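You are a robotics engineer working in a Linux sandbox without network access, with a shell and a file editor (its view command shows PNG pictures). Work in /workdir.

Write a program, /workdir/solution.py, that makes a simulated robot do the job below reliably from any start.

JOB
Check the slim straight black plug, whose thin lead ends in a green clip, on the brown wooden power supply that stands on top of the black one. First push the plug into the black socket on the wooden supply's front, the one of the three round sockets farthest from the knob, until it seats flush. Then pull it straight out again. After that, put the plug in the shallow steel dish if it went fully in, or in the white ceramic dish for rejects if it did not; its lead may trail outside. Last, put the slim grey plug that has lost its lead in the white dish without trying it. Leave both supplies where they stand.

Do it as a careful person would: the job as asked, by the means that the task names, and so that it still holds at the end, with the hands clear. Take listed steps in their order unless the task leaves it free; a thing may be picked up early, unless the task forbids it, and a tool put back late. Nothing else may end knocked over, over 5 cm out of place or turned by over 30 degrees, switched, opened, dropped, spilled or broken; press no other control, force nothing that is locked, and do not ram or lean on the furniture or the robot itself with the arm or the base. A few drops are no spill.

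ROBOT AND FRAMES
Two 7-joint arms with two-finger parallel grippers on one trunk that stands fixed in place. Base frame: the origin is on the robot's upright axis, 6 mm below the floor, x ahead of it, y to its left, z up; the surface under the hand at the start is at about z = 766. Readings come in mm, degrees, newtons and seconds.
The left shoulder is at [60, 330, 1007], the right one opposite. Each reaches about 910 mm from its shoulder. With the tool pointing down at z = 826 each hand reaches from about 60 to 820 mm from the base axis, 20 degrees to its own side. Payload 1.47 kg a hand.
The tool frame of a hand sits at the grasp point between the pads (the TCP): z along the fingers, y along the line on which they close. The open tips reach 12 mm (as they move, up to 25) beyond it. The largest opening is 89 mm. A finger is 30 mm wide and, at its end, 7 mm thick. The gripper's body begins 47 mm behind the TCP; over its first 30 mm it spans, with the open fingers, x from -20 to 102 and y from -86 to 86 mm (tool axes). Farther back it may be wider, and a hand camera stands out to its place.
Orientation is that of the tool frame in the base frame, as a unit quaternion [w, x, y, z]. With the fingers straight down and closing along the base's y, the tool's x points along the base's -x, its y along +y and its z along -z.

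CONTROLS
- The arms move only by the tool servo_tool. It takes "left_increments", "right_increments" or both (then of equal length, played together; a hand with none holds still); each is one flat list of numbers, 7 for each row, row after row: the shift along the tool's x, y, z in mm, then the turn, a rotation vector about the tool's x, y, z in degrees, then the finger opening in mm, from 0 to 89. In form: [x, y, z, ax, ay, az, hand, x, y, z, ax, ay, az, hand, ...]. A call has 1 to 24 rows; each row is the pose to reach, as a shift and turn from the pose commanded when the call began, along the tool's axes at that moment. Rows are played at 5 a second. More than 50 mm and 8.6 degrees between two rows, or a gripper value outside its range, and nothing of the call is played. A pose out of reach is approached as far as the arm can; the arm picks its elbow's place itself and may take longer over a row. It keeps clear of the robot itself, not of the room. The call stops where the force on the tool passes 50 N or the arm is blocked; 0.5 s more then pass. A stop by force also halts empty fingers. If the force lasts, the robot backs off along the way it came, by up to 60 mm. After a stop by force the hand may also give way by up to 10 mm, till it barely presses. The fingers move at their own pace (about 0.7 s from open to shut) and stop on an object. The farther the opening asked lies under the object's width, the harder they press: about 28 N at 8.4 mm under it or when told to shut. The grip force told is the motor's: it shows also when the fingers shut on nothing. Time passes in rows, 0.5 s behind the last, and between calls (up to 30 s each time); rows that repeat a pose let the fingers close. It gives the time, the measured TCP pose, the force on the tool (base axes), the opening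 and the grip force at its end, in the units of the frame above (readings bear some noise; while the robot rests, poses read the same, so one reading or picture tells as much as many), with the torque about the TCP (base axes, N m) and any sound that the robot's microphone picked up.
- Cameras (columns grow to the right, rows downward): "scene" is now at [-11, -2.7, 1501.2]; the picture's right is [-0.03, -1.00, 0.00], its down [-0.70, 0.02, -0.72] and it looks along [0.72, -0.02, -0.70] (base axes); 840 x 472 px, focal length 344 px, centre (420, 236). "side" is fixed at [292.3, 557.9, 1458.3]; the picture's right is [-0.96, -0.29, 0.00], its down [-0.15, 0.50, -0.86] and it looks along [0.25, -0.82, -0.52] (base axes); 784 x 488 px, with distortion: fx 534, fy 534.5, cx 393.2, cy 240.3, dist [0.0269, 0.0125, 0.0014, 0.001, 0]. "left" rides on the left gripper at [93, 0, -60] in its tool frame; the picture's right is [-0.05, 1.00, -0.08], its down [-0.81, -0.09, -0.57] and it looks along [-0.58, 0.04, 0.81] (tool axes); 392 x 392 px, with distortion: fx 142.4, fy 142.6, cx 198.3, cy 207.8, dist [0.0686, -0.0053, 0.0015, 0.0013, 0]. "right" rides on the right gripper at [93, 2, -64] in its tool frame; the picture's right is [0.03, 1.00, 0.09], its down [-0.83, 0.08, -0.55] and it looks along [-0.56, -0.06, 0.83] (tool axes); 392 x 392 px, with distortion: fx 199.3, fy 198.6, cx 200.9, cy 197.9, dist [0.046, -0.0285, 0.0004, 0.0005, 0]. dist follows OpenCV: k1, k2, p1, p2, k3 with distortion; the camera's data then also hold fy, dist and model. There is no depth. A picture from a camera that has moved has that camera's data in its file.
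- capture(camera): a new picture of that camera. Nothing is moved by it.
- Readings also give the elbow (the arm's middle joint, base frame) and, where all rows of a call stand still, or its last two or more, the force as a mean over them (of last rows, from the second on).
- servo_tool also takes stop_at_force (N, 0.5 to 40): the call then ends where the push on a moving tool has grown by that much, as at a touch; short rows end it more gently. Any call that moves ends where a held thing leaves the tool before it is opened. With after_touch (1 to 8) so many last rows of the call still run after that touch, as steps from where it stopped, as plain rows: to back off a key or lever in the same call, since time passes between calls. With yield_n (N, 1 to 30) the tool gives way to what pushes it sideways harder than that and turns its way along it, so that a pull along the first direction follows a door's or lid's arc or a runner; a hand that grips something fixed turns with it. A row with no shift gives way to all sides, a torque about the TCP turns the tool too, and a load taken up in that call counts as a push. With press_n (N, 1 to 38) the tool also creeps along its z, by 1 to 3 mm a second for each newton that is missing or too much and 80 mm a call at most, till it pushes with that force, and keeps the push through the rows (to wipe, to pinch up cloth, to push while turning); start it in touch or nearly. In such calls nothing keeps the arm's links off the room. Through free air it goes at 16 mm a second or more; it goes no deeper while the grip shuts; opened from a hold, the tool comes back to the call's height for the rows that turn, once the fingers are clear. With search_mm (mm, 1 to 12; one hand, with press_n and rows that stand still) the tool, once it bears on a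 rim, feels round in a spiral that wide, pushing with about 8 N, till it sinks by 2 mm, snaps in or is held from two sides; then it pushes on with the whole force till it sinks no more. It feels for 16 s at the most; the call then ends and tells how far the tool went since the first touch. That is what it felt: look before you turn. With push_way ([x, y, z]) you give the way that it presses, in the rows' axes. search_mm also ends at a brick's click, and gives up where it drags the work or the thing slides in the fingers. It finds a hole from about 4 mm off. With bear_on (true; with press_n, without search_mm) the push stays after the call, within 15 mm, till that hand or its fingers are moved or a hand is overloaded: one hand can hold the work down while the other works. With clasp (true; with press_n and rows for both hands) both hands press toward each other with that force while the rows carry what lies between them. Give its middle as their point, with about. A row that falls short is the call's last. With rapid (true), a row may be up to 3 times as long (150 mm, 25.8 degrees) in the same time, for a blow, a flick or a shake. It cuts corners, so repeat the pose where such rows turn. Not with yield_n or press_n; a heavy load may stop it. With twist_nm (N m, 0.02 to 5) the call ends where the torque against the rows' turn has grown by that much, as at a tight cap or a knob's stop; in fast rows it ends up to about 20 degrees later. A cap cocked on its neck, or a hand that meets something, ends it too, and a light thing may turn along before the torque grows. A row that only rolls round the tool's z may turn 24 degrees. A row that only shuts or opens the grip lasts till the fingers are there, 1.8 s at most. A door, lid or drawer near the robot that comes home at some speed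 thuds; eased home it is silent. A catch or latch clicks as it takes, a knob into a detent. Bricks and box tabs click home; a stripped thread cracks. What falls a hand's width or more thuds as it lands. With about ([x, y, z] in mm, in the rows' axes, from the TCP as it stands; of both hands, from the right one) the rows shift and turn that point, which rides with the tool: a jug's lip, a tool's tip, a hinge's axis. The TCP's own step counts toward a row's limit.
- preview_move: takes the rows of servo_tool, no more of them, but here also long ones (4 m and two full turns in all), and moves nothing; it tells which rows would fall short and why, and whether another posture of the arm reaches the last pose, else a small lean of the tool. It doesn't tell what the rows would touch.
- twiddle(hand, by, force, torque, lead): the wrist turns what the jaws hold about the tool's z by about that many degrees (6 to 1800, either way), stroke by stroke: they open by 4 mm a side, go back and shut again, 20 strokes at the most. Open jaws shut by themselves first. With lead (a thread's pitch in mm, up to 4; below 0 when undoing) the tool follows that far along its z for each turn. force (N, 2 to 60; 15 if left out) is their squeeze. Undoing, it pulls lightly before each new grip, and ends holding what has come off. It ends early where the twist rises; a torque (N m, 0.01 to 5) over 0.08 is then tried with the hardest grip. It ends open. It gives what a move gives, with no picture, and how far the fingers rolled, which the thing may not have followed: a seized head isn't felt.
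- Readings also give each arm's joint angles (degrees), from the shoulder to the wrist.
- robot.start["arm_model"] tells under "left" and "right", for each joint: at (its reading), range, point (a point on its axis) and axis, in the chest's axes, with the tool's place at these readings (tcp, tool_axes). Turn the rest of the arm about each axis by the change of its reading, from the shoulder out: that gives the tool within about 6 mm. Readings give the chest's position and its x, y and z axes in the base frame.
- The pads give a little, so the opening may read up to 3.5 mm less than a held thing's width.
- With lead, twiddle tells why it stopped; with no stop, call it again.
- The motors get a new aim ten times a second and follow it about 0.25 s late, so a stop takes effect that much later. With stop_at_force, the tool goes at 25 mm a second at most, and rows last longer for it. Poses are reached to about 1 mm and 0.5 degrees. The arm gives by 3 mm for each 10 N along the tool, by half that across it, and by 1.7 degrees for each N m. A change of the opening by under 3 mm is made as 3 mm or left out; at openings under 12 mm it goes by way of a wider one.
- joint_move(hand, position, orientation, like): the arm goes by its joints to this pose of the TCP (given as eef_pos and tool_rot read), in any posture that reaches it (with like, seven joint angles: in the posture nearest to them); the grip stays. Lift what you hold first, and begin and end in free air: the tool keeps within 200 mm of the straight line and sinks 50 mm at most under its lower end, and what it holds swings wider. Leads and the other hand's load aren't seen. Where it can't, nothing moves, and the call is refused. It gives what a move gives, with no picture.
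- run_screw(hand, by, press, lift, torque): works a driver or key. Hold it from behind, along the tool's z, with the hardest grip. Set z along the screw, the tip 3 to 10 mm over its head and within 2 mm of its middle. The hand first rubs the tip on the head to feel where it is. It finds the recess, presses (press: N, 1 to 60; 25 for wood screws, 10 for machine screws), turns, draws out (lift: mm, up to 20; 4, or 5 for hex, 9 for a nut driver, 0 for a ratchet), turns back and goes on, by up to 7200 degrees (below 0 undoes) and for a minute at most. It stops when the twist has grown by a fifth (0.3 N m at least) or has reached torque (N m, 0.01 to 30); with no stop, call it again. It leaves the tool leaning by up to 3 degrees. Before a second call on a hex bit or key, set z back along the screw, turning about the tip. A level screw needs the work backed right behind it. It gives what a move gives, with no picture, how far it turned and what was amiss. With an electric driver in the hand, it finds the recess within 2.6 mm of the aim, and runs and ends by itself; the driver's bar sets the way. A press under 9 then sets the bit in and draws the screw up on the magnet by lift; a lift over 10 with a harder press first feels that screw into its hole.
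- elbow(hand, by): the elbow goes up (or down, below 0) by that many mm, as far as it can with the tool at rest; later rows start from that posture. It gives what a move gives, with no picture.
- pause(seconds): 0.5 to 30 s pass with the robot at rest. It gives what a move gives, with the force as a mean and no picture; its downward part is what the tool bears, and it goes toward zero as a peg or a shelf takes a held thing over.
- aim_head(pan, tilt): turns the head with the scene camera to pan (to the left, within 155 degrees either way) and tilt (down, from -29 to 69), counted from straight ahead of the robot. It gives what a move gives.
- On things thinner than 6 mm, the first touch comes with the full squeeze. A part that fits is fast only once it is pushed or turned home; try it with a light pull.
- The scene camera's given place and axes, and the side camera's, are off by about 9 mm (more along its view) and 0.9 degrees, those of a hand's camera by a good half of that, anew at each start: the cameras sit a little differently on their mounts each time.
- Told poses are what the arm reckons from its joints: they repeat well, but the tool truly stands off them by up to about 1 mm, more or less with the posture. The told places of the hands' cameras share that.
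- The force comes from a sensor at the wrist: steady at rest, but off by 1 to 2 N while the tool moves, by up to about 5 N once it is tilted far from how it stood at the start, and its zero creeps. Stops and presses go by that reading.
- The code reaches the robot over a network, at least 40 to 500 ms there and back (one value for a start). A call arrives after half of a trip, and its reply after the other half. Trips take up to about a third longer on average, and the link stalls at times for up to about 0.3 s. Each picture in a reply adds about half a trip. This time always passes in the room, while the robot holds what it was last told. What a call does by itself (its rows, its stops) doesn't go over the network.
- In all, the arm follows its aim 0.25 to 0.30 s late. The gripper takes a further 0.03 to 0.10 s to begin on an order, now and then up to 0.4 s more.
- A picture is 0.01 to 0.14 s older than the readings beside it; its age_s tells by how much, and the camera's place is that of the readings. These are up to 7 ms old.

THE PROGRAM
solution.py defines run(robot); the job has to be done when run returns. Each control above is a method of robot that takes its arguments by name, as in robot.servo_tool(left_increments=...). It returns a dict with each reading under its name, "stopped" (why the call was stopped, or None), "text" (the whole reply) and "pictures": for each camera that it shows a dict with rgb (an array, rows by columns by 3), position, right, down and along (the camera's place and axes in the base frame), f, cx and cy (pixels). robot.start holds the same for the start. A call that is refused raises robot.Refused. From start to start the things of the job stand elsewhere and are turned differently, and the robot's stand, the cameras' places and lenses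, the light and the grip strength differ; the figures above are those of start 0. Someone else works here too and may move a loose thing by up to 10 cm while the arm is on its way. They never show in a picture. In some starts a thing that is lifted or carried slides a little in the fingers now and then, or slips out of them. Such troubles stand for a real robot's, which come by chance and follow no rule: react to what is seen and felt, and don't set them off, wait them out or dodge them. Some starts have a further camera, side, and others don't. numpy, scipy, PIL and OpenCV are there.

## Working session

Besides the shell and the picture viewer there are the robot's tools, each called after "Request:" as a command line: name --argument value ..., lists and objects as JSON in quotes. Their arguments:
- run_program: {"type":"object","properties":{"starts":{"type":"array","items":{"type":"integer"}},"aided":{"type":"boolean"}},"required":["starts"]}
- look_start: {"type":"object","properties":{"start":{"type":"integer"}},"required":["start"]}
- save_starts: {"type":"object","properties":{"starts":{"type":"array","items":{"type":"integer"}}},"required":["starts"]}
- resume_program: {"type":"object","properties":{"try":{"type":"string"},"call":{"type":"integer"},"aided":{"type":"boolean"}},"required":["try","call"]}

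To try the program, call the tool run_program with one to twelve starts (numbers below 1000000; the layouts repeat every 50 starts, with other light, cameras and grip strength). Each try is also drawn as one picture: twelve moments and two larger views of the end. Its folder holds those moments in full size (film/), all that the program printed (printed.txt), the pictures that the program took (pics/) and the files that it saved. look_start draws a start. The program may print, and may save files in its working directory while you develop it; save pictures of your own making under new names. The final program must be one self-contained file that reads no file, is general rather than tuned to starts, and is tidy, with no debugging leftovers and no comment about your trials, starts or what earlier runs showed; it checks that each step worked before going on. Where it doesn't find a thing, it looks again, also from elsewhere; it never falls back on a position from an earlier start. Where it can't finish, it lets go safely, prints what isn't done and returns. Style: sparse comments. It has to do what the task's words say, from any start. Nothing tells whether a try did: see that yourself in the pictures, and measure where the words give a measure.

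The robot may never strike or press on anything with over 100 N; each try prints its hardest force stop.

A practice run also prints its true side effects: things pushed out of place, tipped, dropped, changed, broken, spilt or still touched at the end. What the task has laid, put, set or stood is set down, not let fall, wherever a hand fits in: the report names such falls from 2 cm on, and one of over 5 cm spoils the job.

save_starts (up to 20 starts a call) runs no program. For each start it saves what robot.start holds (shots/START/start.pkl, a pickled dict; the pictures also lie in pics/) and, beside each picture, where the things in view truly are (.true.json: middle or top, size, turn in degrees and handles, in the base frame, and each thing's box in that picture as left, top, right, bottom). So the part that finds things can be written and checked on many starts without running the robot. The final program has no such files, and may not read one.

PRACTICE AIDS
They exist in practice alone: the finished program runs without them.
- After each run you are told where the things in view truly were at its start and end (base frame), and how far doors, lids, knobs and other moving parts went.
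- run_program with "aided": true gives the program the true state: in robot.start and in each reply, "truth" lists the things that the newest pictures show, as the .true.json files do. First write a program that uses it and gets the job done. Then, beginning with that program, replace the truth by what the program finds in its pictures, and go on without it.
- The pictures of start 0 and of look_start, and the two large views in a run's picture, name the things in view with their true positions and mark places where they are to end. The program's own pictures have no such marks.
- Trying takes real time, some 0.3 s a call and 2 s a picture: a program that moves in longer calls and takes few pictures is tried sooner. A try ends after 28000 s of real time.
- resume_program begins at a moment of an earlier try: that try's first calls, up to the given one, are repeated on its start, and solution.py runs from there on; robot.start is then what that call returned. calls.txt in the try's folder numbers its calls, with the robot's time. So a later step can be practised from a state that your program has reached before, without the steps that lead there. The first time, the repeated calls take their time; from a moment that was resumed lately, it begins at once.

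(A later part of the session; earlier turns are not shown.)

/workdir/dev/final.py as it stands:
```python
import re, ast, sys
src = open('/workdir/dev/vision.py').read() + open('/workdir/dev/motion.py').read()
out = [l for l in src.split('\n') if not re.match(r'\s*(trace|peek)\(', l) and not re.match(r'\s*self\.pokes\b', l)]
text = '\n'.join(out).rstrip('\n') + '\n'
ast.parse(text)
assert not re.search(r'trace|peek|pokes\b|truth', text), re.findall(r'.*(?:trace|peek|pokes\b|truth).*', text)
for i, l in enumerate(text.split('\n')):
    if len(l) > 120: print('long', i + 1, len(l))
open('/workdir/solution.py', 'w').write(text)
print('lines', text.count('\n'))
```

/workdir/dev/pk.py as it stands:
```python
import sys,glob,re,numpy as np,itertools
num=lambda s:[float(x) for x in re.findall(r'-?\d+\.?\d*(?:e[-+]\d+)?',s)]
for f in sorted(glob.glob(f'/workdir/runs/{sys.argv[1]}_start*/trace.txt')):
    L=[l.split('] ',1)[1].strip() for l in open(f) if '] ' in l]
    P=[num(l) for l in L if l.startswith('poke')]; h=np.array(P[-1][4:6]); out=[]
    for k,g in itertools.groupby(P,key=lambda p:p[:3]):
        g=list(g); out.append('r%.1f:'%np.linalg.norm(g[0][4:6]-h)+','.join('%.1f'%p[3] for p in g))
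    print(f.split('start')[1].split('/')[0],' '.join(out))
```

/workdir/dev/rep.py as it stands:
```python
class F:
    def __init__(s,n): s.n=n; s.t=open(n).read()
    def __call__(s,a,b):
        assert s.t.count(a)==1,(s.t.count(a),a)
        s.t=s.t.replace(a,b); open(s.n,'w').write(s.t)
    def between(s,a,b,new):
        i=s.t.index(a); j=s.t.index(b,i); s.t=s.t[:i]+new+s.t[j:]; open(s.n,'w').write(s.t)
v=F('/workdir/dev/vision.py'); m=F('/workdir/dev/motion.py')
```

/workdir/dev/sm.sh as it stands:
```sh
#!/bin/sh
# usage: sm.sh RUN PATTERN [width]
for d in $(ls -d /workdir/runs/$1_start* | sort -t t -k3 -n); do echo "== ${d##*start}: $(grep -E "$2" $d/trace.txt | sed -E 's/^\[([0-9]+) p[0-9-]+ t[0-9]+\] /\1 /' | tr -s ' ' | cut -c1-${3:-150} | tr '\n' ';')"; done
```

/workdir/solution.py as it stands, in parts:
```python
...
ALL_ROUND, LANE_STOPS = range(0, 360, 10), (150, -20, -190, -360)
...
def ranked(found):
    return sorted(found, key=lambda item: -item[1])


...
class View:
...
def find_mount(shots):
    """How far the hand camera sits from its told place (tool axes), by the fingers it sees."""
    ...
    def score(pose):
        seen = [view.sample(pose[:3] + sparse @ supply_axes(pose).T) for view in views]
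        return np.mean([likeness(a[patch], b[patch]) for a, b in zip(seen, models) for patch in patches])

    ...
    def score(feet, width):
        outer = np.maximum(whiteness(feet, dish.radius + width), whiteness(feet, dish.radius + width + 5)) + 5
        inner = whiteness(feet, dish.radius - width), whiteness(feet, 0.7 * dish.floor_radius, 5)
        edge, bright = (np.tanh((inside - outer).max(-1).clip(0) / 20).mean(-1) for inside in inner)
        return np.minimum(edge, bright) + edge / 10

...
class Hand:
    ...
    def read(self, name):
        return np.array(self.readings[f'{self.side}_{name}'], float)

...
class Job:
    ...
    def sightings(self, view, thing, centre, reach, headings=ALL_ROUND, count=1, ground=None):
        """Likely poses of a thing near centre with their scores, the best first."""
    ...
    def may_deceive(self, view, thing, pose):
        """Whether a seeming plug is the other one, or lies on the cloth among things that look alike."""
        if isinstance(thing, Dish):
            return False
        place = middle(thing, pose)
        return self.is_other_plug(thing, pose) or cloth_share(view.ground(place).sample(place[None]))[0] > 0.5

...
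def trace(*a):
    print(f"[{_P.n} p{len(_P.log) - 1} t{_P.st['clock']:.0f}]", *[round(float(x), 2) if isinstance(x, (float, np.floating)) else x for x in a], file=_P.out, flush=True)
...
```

Request:
run_program --starts '[312,300,307,316,252,319,304,311,365,353]'

```text
start 312: the program ran to its end; ended at 317 s after 158 calls; force stops 0; side effects: none; picture: runs/043_start312/film.png
truly, at the start (base frame, mm): straight black plug middle [566.0, -36.0, 771.0], turned 1.0 degrees; wooden power supply middle [901.0, -76.0, 940.0], turned -92.0 degrees; steel parts dish middle [369.0, 126.0, 776.0], turned 60.0 degrees; straight grey plug middle [495.0, 39.0, 770.0], turned -73.0 degrees; white solvent dish middle [593.0, 56.0, 783.0], turned 171.0 degrees
truly, at the end (base frame, mm): straight black plug middle [369.0, 125.0, 776.0], turned 5.0 degrees; wooden power supply middle [900.0, -76.0, 940.0], turned -91.0 degrees; steel parts dish middle [369.0, 126.0, 776.0], turned 60.0 degrees; straight grey plug middle [594.0, 58.0, 774.0], turned 0.0 degrees; white solvent dish middle [593.0, 56.0, 783.0], turned 171.0 degrees; wooden supply switch middle [808.0, -114.0, 955.0], turned to -12.0 degrees (shut -12.0, open 12.0); flux tub middle [718.0, 24.0, 783.0], turned -101.0 degrees; wooden supply knob middle [806.0, -117.0, 927.0], turned to -135.0 degrees (shut -135.0, open 135.0); thin green-clip lead middle [462.0, -49.0, 771.0]; iron temperature wheel middle [721.0, -131.0, 785.0], turned to 25.0 degrees (shut -125.0, open 125.0); red supply lead middle [766.0, 28.0, 771.0]; black supply lead middle [762.0, 51.0, 770.0]; voltage knob middle [806.0, -101.0, 817.0], turned to -135.0 degrees (shut -135.0, open 135.0); angled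 black plug middle [803.0, -39.0, 780.0], turned -89.0 degrees; angled red plug middle [804.0, -69.0, 780.0], turned -89.0 degrees; lead junction block middle [748.0, 136.0, 772.0], turned 113.0 degrees
truly, parts that move: wooden supply switch turns from -12 (shut) to 12 (open) degrees: -12 at the start, -12 to -12 on the way, -12 at the end; wooden supply knob turns from -135 (shut) to 135 (open) degrees: -135 at the start, -135 to -135 on the way, -135 at the end; voltage knob turns from -135 (shut) to 135 (open) degrees: -135 at the start, -135 to -135 on the way, -135 at the end; dc supply switch turns from -12 (shut) to 12 (open) degrees: -12 at the start, -12 to -12 on the way, -12 at the end; iron temperature wheel turns from -125 (shut) to 125 (open) degrees: 25 at the start, 25 to 25 on the way, 25 at the end; tweezer leaf turns from 0 (shut) to 3 (open) degrees: 3.2 at the start, 3.2 to 3.2 on the way, 3.2 at the end; nipper handle turns from 0 (shut) to 30 (open) degrees: 29.8 at the start, 29.8 to 29.8 on the way, 29.8 at the end
The black plug went fully in.
Done.

start 300: the program ran to its end; ended at 300 s after 149 calls; force stops 0; side effects: none; picture: runs/043_start300/film.png
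truly, at the start (base frame, mm): straight black plug middle [520.0, -89.0, 765.0], turned -2.0 degrees; wooden power supply middle [852.0, -144.0, 934.0], turned -95.0 degrees; steel parts dish middle [457.0, -226.0, 770.0], turned 175.0 degrees; straight grey plug middle [447.0, -8.0, 765.0], turned -85.0 degrees; white solvent dish middle [559.0, 32.0, 778.0], turned 177.0 degrees; thin green-clip lead middle [446.0, -241.0, 769.0]
truly, at the end (base frame, mm): straight black plug middle [454.0, -229.0, 770.0], turned 15.0 degrees; wooden power supply middle [852.0, -144.0, 934.0], turned -94.0 degrees; steel parts dish middle [457.0, -226.0, 770.0], turned 175.0 degrees; straight grey plug middle [560.0, 34.0, 769.0], turned 0.0 degrees; white solvent dish middle [559.0, 32.0, 778.0], turned 177.0 degrees; flux tub middle [656.0, -93.0, 777.0], turned -104.0 degrees; wooden supply switch middle [759.0, -178.0, 950.0], turned to -12.0 degrees (shut -12.0, open 12.0); wooden supply knob middle [756.0, -180.0, 921.0], turned to -135.0 degrees (shut -135.0, open 135.0); red supply lead middle [722.0, -34.0, 766.0]; black supply lead middle [720.0, -10.0, 765.0]; iron temperature wheel middle [670.0, -190.0, 779.0], turned to 25.0 degrees (shut -125.0, open 125.0); lead junction block middle [709.0, 75.0, 767.0], turned 111.0 degrees; test pin lead middle [629.0, 139.0, 763.0]; angled black plug middle [757.0, -102.0, 774.0], turned -92.0 degrees; thin green-clip lead middle [499.0, -226.0, 772.0]; voltage knob middle [756.0, -165.0, 812.0], turned to -135.0 degrees (shut -135.0, open 135.0)
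truly, parts that move: wooden supply switch turns from -12 (shut) to 12 (open) degrees: -12 at the start, -12 to -12 on the way, -12 at the end; wooden supply knob turns from -135 (shut) to 135 (open) degrees: -135 at the start, -135 to -135 on the way, -135 at the end; iron temperature wheel turns from -125 (shut) to 125 (open) degrees: 25 at the start, 25 to 25 on the way, 25 at the end; voltage knob turns from -135 (shut) to 135 (open) degrees: -135 at the start, -135 to -135 on the way, -135 at the end; dc supply switch turns from -12 (shut) to 12 (open) degrees: -12 at the start, -12 to -12 on the way, -12 at the end; nipper handle turns from 0 (shut) to 30 (open) degrees: 29.8 at the start, 29.8 to 29.8 on the way, 29.8 at the end; tweezer leaf turns from 0 (shut) to 3 (open) degrees: 3.2 at the start, 3.2 to 3.2 on the way, 3.2 at the end
The black plug went fully in.
Done.

start 307: the program ran to its end; ended at 282 s after 155 calls; force stops 0; side effects: none; picture: runs/043_start307/film.png
truly, at the start (base frame, mm): straight black plug middle [561.0, -79.0, 760.0], turned -4.0 degrees; wooden power supply middle [891.0, -149.0, 929.0], turned -97.0 degrees; steel parts dish middle [373.0, -99.0, 765.0], turned -167.0 degrees; straight grey plug middle [511.0, 1.0, 759.0], turned -100.0 degrees; white solvent dish middle [396.0, 9.0, 773.0], turned -106.0 degrees
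truly, at the end (base frame, mm): straight black plug middle [372.0, -103.0, 765.0], turned 10.0 degrees; wooden power supply middle [891.0, -149.0, 929.0], turned -97.0 degrees; steel parts dish middle [373.0, -99.0, 765.0], turned -167.0 degrees; straight grey plug middle [397.0, 9.0, 763.0], turned 0.0 degrees; white solvent dish middle [396.0, 9.0, 773.0], turned -106.0 degrees; thin green-clip lead middle [481.0, -149.0, 760.0]; green test clip middle [459.0, -275.0, 760.0], turned -146.0 degrees; flux tub middle [692.0, -32.0, 772.0], turned -137.0 degrees; iron temperature wheel middle [707.0, -187.0, 774.0], turned to 25.0 degrees (shut -125.0, open 125.0); test pin lead middle [679.0, 143.0, 757.0]; wooden supply switch middle [795.0, -178.0, 944.0], turned to -12.0 degrees (shut -12.0, open 12.0); wooden supply knob middle [793.0, -180.0, 916.0], turned to -135.0 degrees (shut -135.0, open 135.0); red supply lead middle [766.0, -33.0, 760.0]; black supply lead middle [764.0, -10.0, 759.0]; soldering iron middle [767.0, -193.0, 767.0], turned -4.0 degrees; lead junction block middle [757.0, 76.0, 761.0], turned 108.0 degrees
truly, parts that move: wooden supply switch turns from -12 (shut) to 12 (open) degrees: -12 at the start, -12 to -12 on the way, -12 at the end; wooden supply knob turns from -135 (shut) to 135 (open) degrees: -135 at the start, -135 to -135 on the way, -135 at the end; iron temperature wheel turns from -125 (shut) to 125 (open) degrees: 25 at the start, 25 to 25 on the way, 25 at the end; voltage knob turns from -135 (shut) to 135 (open) degrees: -135 at the start, -135 to -135 on the way, -135 at the end; dc supply switch turns from -12 (shut) to 12 (open) degrees: -12 at the start, -12 to -12 on the way, -12 at the end; nipper handle turns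 from 0 (shut) to 30 (open) degrees: 29.8 at the start, 29.8 to 29.8 on the way, 29.8 at the end
The black plug went fully in.
Done.

start 316: the program ran to its end; ended at 286 s after 160 calls; force stops 0; side effects: none; picture: runs/043_start316/film.png
truly, at the start (base frame, mm): straight black plug middle [564.0, -72.0, 762.0], turned -2.0 degrees; wooden power supply middle [896.0, -129.0, 931.0], turned -95.0 degrees; steel parts dish middle [423.0, -72.0, 767.0], turned 152.0 degrees; straight grey plug middle [503.0, 22.0, 762.0], turned -85.0 degrees; white solvent dish middle [384.0, 115.0, 775.0], turned 86.0 degrees
truly, at the end (base frame, mm): straight black plug middle [421.0, -75.0, 768.0], turned 7.0 degrees; wooden power supply middle [896.0, -129.0, 931.0], turned -95.0 degrees; steel parts dish middle [423.0, -72.0, 767.0], turned 152.0 degrees; straight grey plug middle [385.0, 117.0, 766.0], turned 0.0 degrees; white solvent dish middle [384.0, 115.0, 775.0], turned 86.0 degrees; thin green-clip lead middle [518.0, -141.0, 762.0]; flux tub middle [629.0, -107.0, 774.0], turned -64.0 degrees; test pin lead middle [674.0, 155.0, 759.0]; yellow test pin middle [638.0, 254.0, 761.0], turned 147.0 degrees; green test clip middle [469.0, -272.0, 763.0], turned -144.0 degrees; usb test socket middle [651.0, 280.0, 761.0], turned 171.0 degrees; black crocodile clip middle [686.0, 248.0, 762.0], turned -148.0 degrees; lead junction block middle [754.0, 91.0, 764.0], turned 110.0 degrees; black supply lead middle [764.0, 6.0, 762.0]; red supply lead middle [767.0, -18.0, 763.0]; iron temperature wheel middle [714.0, -174.0, 776.0], turned to 25.0 degrees (shut -125.0, open 125.0)
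truly, parts that move: wooden supply switch turns from -12 (shut) to 12 (open) degrees: -12 at the start, -12 to -12 on the way, -12 at the end; wooden supply knob turns from -135 (shut) to 135 (open) degrees: -135 at the start, -135 to -135 on the way, -135 at the end; iron temperature wheel turns from -125 (shut) to 125 (open) degrees: 25 at the start, 25 to 25 on the way, 25 at the end; voltage knob turns from -135 (shut) to 135 (open) degrees: -135 at the start, -135 to -135 on the way, -135 at the end; dc supply switch turns from -12 (shut) to 12 (open) degrees: -12 at the start, -12 to -12 on the way, -12 at the end; nipper handle turns from 0 (shut) to 30 (open) degrees: 29.8 at the start, 29.8 to 29.8 on the way, 29.8 at the end
The black plug went fully in.
Done.

start 252: the program ran to its end; ended at 361 s after 174 calls; force stops 0; side effects: none; picture: runs/043_start252/film.png
truly, at the start (base frame, mm): straight black plug middle [537.0, -47.0, 773.0], turned 3.0 degrees; wooden power supply middle [870.0, -74.0, 943.0], turned -87.0 degrees; steel parts dish middle [362.0, -39.0, 778.0], turned -66.0 degrees; straight grey plug middle [462.0, 45.0, 773.0], turned -73.0 degrees; white solvent dish middle [403.0, 129.0, 786.0], turned -11.0 degrees
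truly, at the end (base frame, mm): straight black plug middle [359.0, -42.0, 778.0], turned 12.0 degrees; wooden power supply middle [870.0, -74.0, 943.0], turned -87.0 degrees; steel parts dish middle [362.0, -39.0, 778.0], turned -66.0 degrees; straight grey plug middle [404.0, 128.0, 777.0], turned -180.0 degrees; white solvent dish middle [403.0, 129.0, 786.0], turned -11.0 degrees; thin green-clip lead middle [475.0, -114.0, 774.0]; test pin lead middle [628.0, 189.0, 771.0]; yellow test pin middle [583.0, 284.0, 773.0], turned 152.0 degrees; flux tub middle [672.0, -66.0, 785.0], turned -115.0 degrees; usb test socket middle [594.0, 311.0, 773.0], turned 176.0 degrees; lead junction block middle [713.0, 132.0, 775.0], turned 115.0 degrees; black crocodile clip middle [632.0, 282.0, 773.0], turned -143.0 degrees; black supply lead middle [731.0, 48.0, 773.0]; green test clip middle [457.0, -261.0, 774.0], turned -139.0 degrees; red supply lead middle [735.0, 24.0, 774.0]; usb test lead middle [689.0, 261.0, 779.0]
truly, parts that move: wooden supply switch turns from -12 (shut) to 12 (open) degrees: -12 at the start, -12 to -12 on the way, -12 at the end; wooden supply knob turns from -135 (shut) to 135 (open) degrees: -135 at the start, -135 to -135 on the way, -135 at the end; iron temperature wheel turns from -125 (shut) to 125 (open) degrees: 25 at the start, 25 to 25 on the way, 25 at the end; voltage knob turns from -135 (shut) to 135 (open) degrees: -135 at the start, -135 to -135 on the way, -135 at the end; dc supply switch turns from -12 (shut) to 12 (open) degrees: -12 at the start, -12 to -12 on the way, -12 at the end; nipper handle turns from 0 (shut) to 30 (open) degrees: 29.8 at the start, 29.8 to 29.8 on the way, 29.8 at the end
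The black plug went fully in.
Setback: the grey plug is no longer seen where it was
Done.

start 319: the program ran to its end; ended at 286 s after 152 calls; force stops 0; side effects: none; picture: runs/043_start319/film.png
truly, at the start (base frame, mm): straight black plug middle [535.0, -150.0, 764.0], turned -7.0 degrees; wooden power supply middle [861.0, -235.0, 933.0], turned -100.0 degrees; steel parts dish middle [417.0, -398.0, 769.0], turned 174.0 degrees; straight grey plug middle [493.0, -61.0, 763.0], turned -109.0 degrees; white solvent dish middle [423.0, -38.0, 777.0], turned 77.0 degrees
truly, at the end (base frame, mm): straight black plug middle [417.0, -401.0, 769.0], turned 9.0 degrees; wooden power supply middle [861.0, -235.0, 933.0], turned -100.0 degrees; steel parts dish middle [417.0, -398.0, 769.0], turned 174.0 degrees; straight grey plug middle [424.0, -37.0, 768.0], turned 0.0 degrees; white solvent dish middle [423.0, -38.0, 777.0], turned 77.0 degrees; green test clip middle [419.0, -333.0, 764.0], turned -146.0 degrees; flux tub middle [666.0, -144.0, 776.0], turned -64.0 degrees; iron temperature wheel middle [676.0, -265.0, 778.0], turned to 25.0 degrees (shut -125.0, open 125.0); test pin lead middle [663.0, 67.0, 761.0]; thin green-clip lead middle [477.0, -399.0, 766.0]; wooden supply knob middle [762.0, -262.0, 920.0], turned to -135.0 degrees (shut -135.0, open 135.0); red supply lead middle [741.0, -113.0, 764.0]; black supply lead middle [741.0, -90.0, 763.0]; lead junction block middle [738.0, -4.0, 765.0], turned 106.0 degrees; angled black plug middle [770.0, -184.0, 773.0], turned -97.0 degrees; soldering iron middle [736.0, -273.0, 772.0], turned -6.0 degrees
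truly, parts that move: wooden supply knob turns from -135 (shut) to 135 (open) degrees: -135 at the start, -135 to -135 on the way, -135 at the end; tweezer leaf turns from 0 (shut) to 3 (open) degrees: 3.2 at the start, 3.2 to 3.2 on the way, 3.2 at the end; wooden supply switch turns from -12 (shut) to 12 (open) degrees: -12 at the start, -12 to -12 on the way, -12 at the end; iron temperature wheel turns from -125 (shut) to 125 (open) degrees: 25 at the start, 25 to 25 on the way, 25 at the end; voltage knob turns from -135 (shut) to 135 (open) degrees: -135 at the start, -135 to -135 on the way, -135 at the end; dc supply switch turns from -12 (shut) to 12 (open) degrees: -12 at the start, -12 to -12 on the way, -12 at the end; nipper handle turns from 0 (shut) to 30 (open) degrees: 29.8 at the start, 29.8 to 29.8 on the way, 29.8 at the end; multimeter dial turns from -150 (shut) to 150 (open) degrees: -60 at the start, -60 to -60 on the way, -60 at the end
The black plug went fully in.
Done.

start 304: the program ran to its end; ended at 282 s after 158 calls; force stops 0; side effects: none; picture: runs/043_start304/film.png
truly, at the start (base frame, mm): straight black plug middle [467.0, -64.0, 773.0], turned -5.0 degrees; wooden power supply middle [793.0, -138.0, 942.0], turned -95.0 degrees; steel parts dish middle [359.0, -205.0, 778.0], turned 111.0 degrees; straight grey plug middle [421.0, 33.0, 773.0], turned -102.0 degrees; white solvent dish middle [342.0, 102.0, 786.0], turned 7.0 degrees
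truly, at the end (base frame, mm): straight black plug middle [356.0, -206.0, 778.0], turned 11.0 degrees; wooden power supply middle [793.0, -138.0, 942.0], turned -95.0 degrees; steel parts dish middle [359.0, -204.0, 778.0], turned 111.0 degrees; straight grey plug middle [341.0, 103.0, 777.0], turned 8.0 degrees; white solvent dish middle [342.0, 102.0, 786.0], turned 7.0 degrees; flux tub middle [575.0, -7.0, 785.0], turned -107.0 degrees; thin green-clip lead middle [422.0, -196.0, 777.0]; test pin lead middle [589.0, 156.0, 771.0]; yellow test pin middle [559.0, 257.0, 773.0], turned 144.0 degrees; green test clip middle [366.0, -271.0, 773.0], turned -136.0 degrees; lead junction block middle [666.0, 88.0, 775.0], turned 107.0 degrees; black supply lead middle [672.0, 2.0, 773.0]; red supply lead middle [673.0, -22.0, 774.0]; usb test socket middle [574.0, 282.0, 773.0], turned 168.0 degrees; black crocodile clip middle [607.0, 248.0, 773.0], turned -151.0 degrees; wooden supply switch middle [699.0, -170.0, 957.0], turned to -12.0 degrees (shut -12.0, open 12.0)
truly, parts that move: wooden supply switch turns from -12 (shut) to 12 (open) degrees: -12 at the start, -12 to -12 on the way, -12 at the end; wooden supply knob turns from -135 (shut) to 135 (open) degrees: -135 at the start, -135 to -135 on the way, -135 at the end; voltage knob turns from -135 (shut) to 135 (open) degrees: -135 at the start, -135 to -135 on the way, -135 at the end; tweezer leaf turns from 0 (shut) to 3 (open) degrees: 3.2 at the start, 3.2 to 3.2 on the way, 3.2 at the end; iron temperature wheel turns from -125 (shut) to 125 (open) degrees: 25 at the start, 25 to 25 on the way, 25 at the end; dc supply switch turns from -12 (shut) to 12 (open) degrees: -12 at the start, -12 to -12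 on the way, -12 at the end; nipper handle turns from 0 (shut) to 30 (open) degrees: 29.8 at the start, 29.8 to 29.8 on the way, 29.8 at the end
The black plug went fully in.
Done.

start 311: the program ran to its end; ended at 275 s after 160 calls; force stops 0; side effects: none; picture: runs/043_start311/film.png
truly, at the start (base frame, mm): straight black plug middle [473.0, 13.0, 762.0], turned 5.0 degrees; wooden power supply middle [809.0, -4.0, 931.0], turned -88.0 degrees; steel parts dish middle [405.0, -173.0, 767.0], turned -34.0 degrees; straight grey plug middle [405.0, 107.0, 762.0], turned -89.0 degrees; white solvent dish middle [285.0, 188.0, 775.0], turned 113.0 degrees
truly, at the end (base frame, mm): straight black plug middle [406.0, -176.0, 767.0], turned 6.0 degrees; wooden power supply middle [809.0, -4.0, 931.0], turned -88.0 degrees; steel parts dish middle [405.0, -173.0, 767.0], turned -34.0 degrees; straight grey plug middle [283.0, 189.0, 766.0], turned 19.0 degrees; white solvent dish middle [285.0, 188.0, 775.0], turned 113.0 degrees; flux tub middle [537.0, -22.0, 774.0], turned -99.0 degrees; test pin lead middle [555.0, 252.0, 759.0]; green test clip middle [365.0, -146.0, 762.0], turned -139.0 degrees; yellow test pin middle [507.0, 346.0, 761.0], turned 154.0 degrees; usb test socket middle [517.0, 373.0, 761.0], turned 178.0 degrees; black crocodile clip middle [556.0, 345.0, 762.0], turned -141.0 degrees; thin green-clip lead middle [439.0, -186.0, 762.0]; lead junction block middle [642.0, 198.0, 763.0], turned 117.0 degrees; black supply lead middle [662.0, 114.0, 762.0]; red supply lead middle [668.0, 91.0, 763.0]; usb test lead middle [614.0, 326.0, 768.0]
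truly, parts that move: wooden supply switch turns from -12 (shut) to 12 (open) degrees: -12 at the start, -12 to -12 on the way, -12 at the end; wooden supply knob turns from -135 (shut) to 135 (open) degrees: -135 at the start, -135 to -135 on the way, -135 at the end; voltage knob turns from -135 (shut) to 135 (open) degrees: -135 at the start, -135 to -135 on the way, -135 at the end; dc supply switch turns from -12 (shut) to 12 (open) degrees: -12 at the start, -12 to -12 on the way, -12 at the end; iron temperature wheel turns from -125 (shut) to 125 (open) degrees: 25 at the start, 25 to 25 on the way, 25 at the end; nipper handle turns from 0 (shut) to 30 (open) degrees: 29.8 at the start, 29.8 to 29.8 on the way, 29.8 at the end; tweezer leaf turns from 0 (shut) to 3 (open) degrees: 3.2 at the start, 3.2 to 3.2 on the way, 3.2 at the end
The black plug went fully in.
Done.

start 365: the program ran to its end; ended at 322 s after 174 calls; force stops 0; side effects: none; picture: runs/043_start365/film.png
truly, at the start (base frame, mm): straight black plug middle [536.0, -33.0, 757.0], turned 3.0 degrees; wooden power supply middle [869.0, -61.0, 926.0], turned -87.0 degrees; steel parts dish middle [451.0, -169.0, 762.0], turned -29.0 degrees; straight grey plug middle [462.0, 46.0, 757.0], turned -107.0 degrees; white solvent dish middle [329.0, -50.0, 770.0], turned -25.0 degrees
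truly, at the end (base frame, mm): straight black plug middle [450.0, -172.0, 762.0], turned 11.0 degrees; wooden power supply middle [869.0, -61.0, 926.0], turned -87.0 degrees; steel parts dish middle [451.0, -169.0, 762.0], turned -29.0 degrees; straight grey plug middle [333.0, -47.0, 761.0], turned 10.0 degrees; white solvent dish middle [329.0, -50.0, 770.0], turned -25.0 degrees; green test clip middle [461.0, -251.0, 758.0], turned -126.0 degrees; thin green-clip lead middle [531.0, -201.0, 760.0]; flux tub middle [604.0, -2.0, 769.0], turned -47.0 degrees; iron temperature wheel middle [694.0, -123.0, 771.0], turned to 25.0 degrees (shut -125.0, open 125.0); transistor heat sink middle [390.0, -453.0, 756.0], turned -33.0 degrees; wooden supply switch middle [780.0, -106.0, 941.0], turned to -12.0 degrees (shut -12.0, open 12.0); wooden supply knob middle [778.0, -108.0, 913.0], turned to -135.0 degrees (shut -135.0, open 135.0)
truly, parts that move: wooden supply switch turns from -12 (shut) to 12 (open) degrees: -12 at the start, -12 to -12 on the way, -12 at the end; wooden supply knob turns from -135 (shut) to 135 (open) degrees: -135 at the start, -135 to -135 on the way, -135 at the end; voltage knob turns from -135 (shut) to 135 (open) degrees: -135 at the start, -135 to -135 on the way, -135 at the end; iron temperature wheel turns from -125 (shut) to 125 (open) degrees: 25 at the start, 25 to 25 on the way, 25 at the end; dc supply switch turns from -12 (shut) to 12 (open) degrees: -12 at the start, -12 to -12 on the way, -12 at the end; nipper handle turns from 0 (shut) to 30 (open) degrees: 29.8 at the start, 29.8 to 29.8 on the way, 29.8 at the end; tweezer leaf turns from 0 (shut) to 3 (open) degrees: 3.2 at the start, 3.2 to 3.2 on the way, 3.2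 at the end
The black plug went fully in.
Done.

start 353: the program ran to its end; ended at 299 s after 174 calls; force stops 0; side effects: none; picture: runs/043_start353/film.png
truly, at the start (base frame, mm): straight black plug middle [483.0, -79.0, 761.0], turned -4.0 degrees; wooden power supply middle [813.0, -147.0, 930.0], turned -96.0 degrees; steel parts dish middle [416.0, -127.0, 766.0], turned -97.0 degrees; straight grey plug middle [425.0, 19.0, 760.0], turned -89.0 degrees; white solvent dish middle [283.0, 115.0, 774.0], turned 154.0 degrees
truly, at the end (base frame, mm): straight black plug middle [413.0, -129.0, 766.0], turned 8.0 degrees; wooden power supply middle [813.0, -147.0, 930.0], turned -96.0 degrees; steel parts dish middle [416.0, -127.0, 766.0], turned -97.0 degrees; straight grey plug middle [281.0, 115.0, 765.0], turned 20.0 degrees; white solvent dish middle [283.0, 115.0, 774.0], turned 154.0 degrees; thin green-clip lead middle [474.0, -179.0, 761.0]; test pin lead middle [601.0, 144.0, 758.0]; yellow test pin middle [568.0, 244.0, 760.0], turned 145.0 degrees; green test clip middle [382.0, -277.0, 761.0], turned -145.0 degrees; flux tub middle [634.0, -64.0, 773.0], turned -84.0 degrees; usb test socket middle [582.0, 269.0, 760.0], turned 170.0 degrees; black crocodile clip middle [616.0, 236.0, 761.0], turned -150.0 degrees; lead junction block middle [679.0, 77.0, 762.0], turned 108.0 degrees; black supply lead middle [686.0, -9.0, 760.0]; red supply lead middle [688.0, -32.0, 761.0]
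truly, parts that move: wooden supply switch turns from -12 (shut) to 12 (open) degrees: -12 at the start, -12 to -12 on the way, -12 at the end; wooden supply knob turns from -135 (shut) to 135 (open) degrees: -135 at the start, -135 to -135 on the way, -135 at the end; iron temperature wheel turns from -125 (shut) to 125 (open) degrees: 25 at the start, 25 to 25 on the way, 25 at the end; voltage knob turns from -135 (shut) to 135 (open) degrees: -135 at the start, -135 to -135 on the way, -135 at the end; dc supply switch turns from -12 (shut) to 12 (open) degrees: -12 at the start, -12 to -12 on the way, -12 at the end; tweezer leaf turns from 0 (shut) to 3 (open) degrees: 3.2 at the start, 3.2 to 3.2 on the way, 3.2 at the end; nipper handle turns from 0 (shut) to 30 (open) degrees: 29.8 at the start, 29.8 to 29.8 on the way, 29.8 at the end; multimeter power button slides from 0 (shut) to 2 (open) mm: -0 at the start, -0 to -0 on the way, -0 at the end
The black plug went fully in.
Done.
```

```bash
cd /workdir && dev/sm.sh 043 "(rest|unwound) left" 70; dev/sm.sh 043 "heard" 90; dev/sm.sh 043 "locate|close|in dish" 60 | sed -E 's/\[[^]]*\]//g; s/[0-9]+ (locate|close|in dish) //g; s/ (plug|dish)//g'; python dev/pk.py 043
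```

```text
== 252: 1 rest left [ 42.8 -43. -19.9 109.8 -14.4 110.9 -157.4];91 rest left [ 39.8 -42.5 -19. 110.1 -13.4 110.1 -159.3];
== 300: 1 rest left [ 34.8 -41.4 -16.8 110.1 -11.6 109.7 -161.9];91 rest left [ 30.9 -40.8 -15.2 110.6 -10.3 109. -164.5];
== 304: 1 rest left [ 48.4 -44.6 -22.1 109.8 -16.4 111.8 -154.1];2 unwound left [ 36.9 -41.8 -17.6 110. -12.4 109.9 -160.6];100 rest left [ 34.9 -41.2 -16.7 110. -11.8 109.6 -162.1];
== 307: 1 rest left [ 37.3 -41.6 -17.8 110. -12.4 110. -160.4];97 rest left [ 33.3 -41.1 -16. 110.2 -11.2 109.5 -162.9];
== 311: 1 rest left [ 68.4 -51. -27.5 108.3 -23.8 117.2 -141.2];2 unwound left [ 37. -41.7 -17.6 110. -12.5 110.1 -160.7];102 rest left [ 35.7 -41.7 -17. 110.3 -11.9 109.5 -161.2];
== 312: 1 rest left [ 73.9 -53.7 -28.4 108.2 -25.9 119.1 -137.1];2 unwound left [ 36.7 -41.6 -17.5 109.9 -12.2 110. -160.7];100 rest left [ 34.2 -40.9 -16.5 110. -11.3 109.7 -162.4];
== 316: 1 rest left [ 60.8 -48.4 -25.9 108.9 -21.1 114.9 -146.2];2 unwound left [ 36.8 -41.8 -17.5 110.2 -12.4 109.8 -160.7];102 rest left [ 33.4 -40.9 -16.4 110. -11.1 109.4 -163.3];
== 319: 1 rest left [ 36.2 -41.8 -17.5 110.1 -12.1 109.9 -161.4];94 rest left [ 29.5 -40.2 -14.4 109.9 -9.8 109.2 -165. ];
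== 353: 1 rest left [ 56.8 -47. -24.9 109. -19.6 114. -148.9];2 unwound left [ 36.9 -41.5 -17.6 109.9 -12.4 110. -160.8];116 rest left [ 34.6 -41.1 -16.6 109.9 -11.5 109.6 -162.3];
== 365: 1 rest left [ 59.4 -47.7 -25.5 109. -20.5 114.4 -147.1];2 unwound left [ 37. -41.8 -17.6 110. -12.4 109.9 -160.5];116 rest left [ 33.9 -40.7 -16.3 109.5 -11.4 110. -162.4];
== 252: 72 >> servo_tool heard: snap;81 >> servo_tool heard: pop;
== 300: 73 >> servo_tool heard: snap;82 >> servo_tool heard: pop;
== 304: 78 >> servo_tool heard: snap;92 >> servo_tool heard: pop;
== 307: 78 >> servo_tool heard: snap;87 >> servo_tool heard: pop;
== 311: 79 >> servo_tool heard: snap;95 >> servo_tool heard: pop;
== 312: 78 >> servo_tool heard: snap;93 >> servo_tool heard: pop;
== 316: 82 >> servo_tool heard: snap;91 >> servo_tool heard: pop;
== 319: 75 >> servo_tool heard: snap;84 >> servo_tool heard: pop;
== 353: 97 >> servo_tool heard: snap;106 >> servo_tool heard: pop;
== 365: 94 >> servo_tool heard: snap;108 >> servo_tool heard: pop;
== 252: steel  1.1;white  1.1;grey  0.9;black  0.85;black  0.86;black  0.72;steel  1.1;steel  1.1;steel  1.08;black steel 1.43;grey  0.9;grey  0.16;grey not at ;grey  0.9;grey  0.85;white  1.1;white  1.1;white  1.1;grey white 1.88;steel  1.09;black steel 1.43;white  1.09;grey white 1.89;
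== 300: steel  1.09;white  1.05;grey  0.85;black  0.83;black  0.8;black  0.64;steel  1.08;steel  1.09;steel  1.08;black steel 1.4;grey  0.85;grey  0.88;white  0.97;white  0.72;white  1.04;grey white 1.78;steel  1.08;black steel 1.41;white  0.96;grey white 1.77;
== 304: steel  1.1;white  1.1;grey  0.93;black  0.88;black  0.88;black  0.79;steel  1.05;steel  1.1;steel  1.08;black steel 1.51;grey  0.92;grey  0.85;white  1.1;white  1.1;white  1.1;grey white 1.62;steel  1.08;black steel 1.53;white  1.1;grey white 1.62;
== 307: steel  1.1;white  1.1;grey  0.89;black  0.85;black  0.84;black  0.69;steel  1.1;steel  1.1;steel  1.09;black steel 1.48;grey  0.89;grey  0.84;white  1.1;white  1.1;white  1.1;grey white 1.7;steel  1.09;black steel 1.51;white  1.1;grey white 1.72;
== 311: steel  1.1;white  1.1;grey  0.91;black  0.84;black  0.84;black  0.69;steel  1.07;steel  1.1;steel  1.08;black steel 1.5;grey  0.89;grey  0.84;white  1.1;white  1.1;white  1.09;grey white 1.86;steel  1.08;black steel 1.39;white  1.09;grey white 1.85;
== 312: steel  1.02;white  1.1;grey  0.91;black  0.88;black  0.88;black  0.77;steel  1.01;steel  1.04;steel  1.01;black steel 1.38;grey  0.91;grey  0.9;white  1.1;white  0.85;white  1.09;grey white 1.81;steel  1.02;black steel 1.34;white  1.09;grey white 1.78;
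== 316: steel  1.1;white  1.09;grey  0.93;black  0.88;black  0.88;black  0.77;steel  1.1;steel  1.1;steel  1.09;black steel 1.47;grey  0.93;grey  0.9;white  1.09;white  1.1;white  1.09;grey white 1.88;steel  1.09;black steel 1.51;white  1.09;grey white 1.84;
== 319: steel  1.1;white  1.1;grey  0.91;black  0.86;black  0.86;black  0.71;steel  1.08;steel  1.05;steel  1.07;black steel 1.4;grey  0.91;grey  0.84;white  1.1;white  1.1;white  1.1;grey white 1.69;steel  1.07;black steel 1.44;white  1.1;grey white 1.67;
== 353: steel  1.1;white  1.1;grey  0.92;black  0.86;black  0.87;black  0.64;black  0.87;black  0.68;steel  1.09;steel  1.1;steel  1.09;black steel 1.45;grey  0.91;grey  0.88;white  1.1;white  1.01;white  1.09;grey white 1.64;steel  1.08;black steel 1.5;white  1.09;grey white 1.68;
== 365: steel  1.09;white  1.1;grey  0.93;black  0.89;black  0.88;black  0.79;steel  1.06;steel  1.1;steel  1.09;black steel 1.47;grey  0.93;grey  0.87;white  1.1;white  0.84;white  1.1;grey white 1.7;steel  1.09;black steel 1.46;white  1.1;grey white 1.67;
252 r7.7:2.0,2.1 r0.0:11.2
300 r8.6:1.7,1.8 r0.0:11.2
304 r8.8:2.1,2.2 r0.3:8.0,11.8
307 r7.2:0.6,0.6 r1.0:0.8 r0.4:1.2,1.9,10.4
311 r7.7:1.3,1.3 r0.0:10.8
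312 r8.8:1.5,1.5 r0.2:2.5,10.8
316 r9.7:1.4,1.2 r2.0:1.3 r0.4:1.8,2.8,10.7
319 r8.0:1.2,1.2 r0.0:7.8
353 r8.0:1.9,1.6 r1.3:1.8 r0.1:6.8,11.3
365 r8.9:0.9,1.0 r0.9:1.5,1.9,1.9 r2.3:1.1,1.4,1.4 r0.5:1.5 r0.8:2.4,10.8
```

```bash
cd /workdir && python dev/final.py && (python -m pyflakes solution.py 2>&1 | head; python -m pylint --version 2>&1 | head -1); python - <<'E'
import ast,collections
src=open('/workdir/solution.py').read()
t=ast.parse(src)
# unused locals
for f in ast.walk(t):
    if isinstance(f,ast.FunctionDef):
        st={n.id for n in ast.walk(f) if isinstance(n,ast.Name) and isinstance(n.ctx,ast.Store)}|{a.arg for a in f.args.args}
        ld={n.id for n in ast.walk(f) if isinstance(n,ast.Name) and isinstance(n.ctx,ast.Load)}
        if st-ld-{'_'}: print(f.name,st-ld-{'_'})
ld=collections.Counter(n.id for n in ast.walk(t) if isinstance(n,ast.Name) and isinstance(n.ctx,ast.Load))
at=collections.Counter(n.attr for n in ast.walk(t) if isinstance(n,ast.Attribute) and isinstance(n.ctx,ast.Load))
for n in ast.walk(t):
    if isinstance(n,ast.FunctionDef) and not ld[n.name] and not at[n.name]: print('unused def',n.name)
    if isinstance(n,ast.Attribute) and isinstance(n.ctx,ast.Store) and not at[n.attr]: print('unused attr',n.attr)
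for s in t.body:
    if isinstance(s,ast.Assign):
        for n in ast.walk(s):
            if isinstance(n,ast.Name) and isinstance(n.ctx,ast.Store) and not ld[n.id]: print('unused global',n.id)
E
grep -n "score" solution.py | sed -n '/find_mount\|for pose, score/p'; grep -n "#" solution.py
```

```text
lines 1008
python3.13: No module named pyflakes
python3.13: No module named pylint
unused def run
unused def __init__
unused def __init__
unused def __init__
540:        hand.mount, score = find_mount(shots)
615:                for pose, score in ranked(found for view, before, area in zip(views, self.first_views, self.areas)
620:        for pose, score in ranked(found for view, area in zip(views[:len(LANE_STOPS)], self.areas)
635:                found = [(pose, score) for pose, score in self.sightings(view, thing, guess, 45, count=2)
638:                found = [(pose, score) for pose, score in self.sightings(view, thing, guess, 6, change[3:])
17:# Shapes. The supply's frame has its origin at the black socket, x into the case and y to the left.
42:# A plug's sections run back from its tip: (from, to, radius, colour). A sighting counts from the given score on.
43:# Its tint weighs the three shades, so that the plug stands out by more than 1 from a dish.
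54:# How much of a change that runs right across a plug is put down to shadow.
57:# The hand, in its tool frame: the front and rear corner of the shut fingertips, and its outline.
62:# What a hand holds: its tip and middle in the tool frame, and the lean at which it was taken.
67:# Each hand's resting place, heading and lean, with the arm's posture that reaches all of its work from there.
282:        # A camera blurs colour more than brightness.
498:    # Getting about
511:    # Looking
569:            # The steel dish's bright floor looks much like the white dish.
586:        # Looking back from the far side shows what lies under the dishes' rims.
667:    # Picking up and setting down
787:    # Trying the plug
855:        # A panel that seems deeper than this means that the plug has shifted in the fingers.
959:    # Sorting
```

```bash
cd /workdir/dev && python - <<'E'
from rep import *
v("    return mount, score.max()\n","    return mount\n")
m("hand.mount, score = find_mount(shots)\n        trace('mount', hand.mount, score)","hand.mount = find_mount(shots)\n        trace('mount', hand.mount)")
m("""        for pose, score in ranked(found for view, area in zip(views[:len(LANE_STOPS)], self.areas)
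                                  for found in self.sightings(view, thing, *area[:2], count=4)
                                  if not self.may_deceive(view, thing, found[0])):""","""        for pose, _ in ranked(found for view, area in zip(views[:len(LANE_STOPS)], self.areas)
                              for found in self.sightings(view, thing, *area[:2], count=4)
                              if not self.may_deceive(view, thing, found[0])):""")
m("trace('spot', thing.name, pose, score)","trace('spot', thing.name, pose, _)")
E
cd .. && python dev/final.py && python -c "import solution" && cp solution.py dev/final_044.py
```

```text
lines 1008
```

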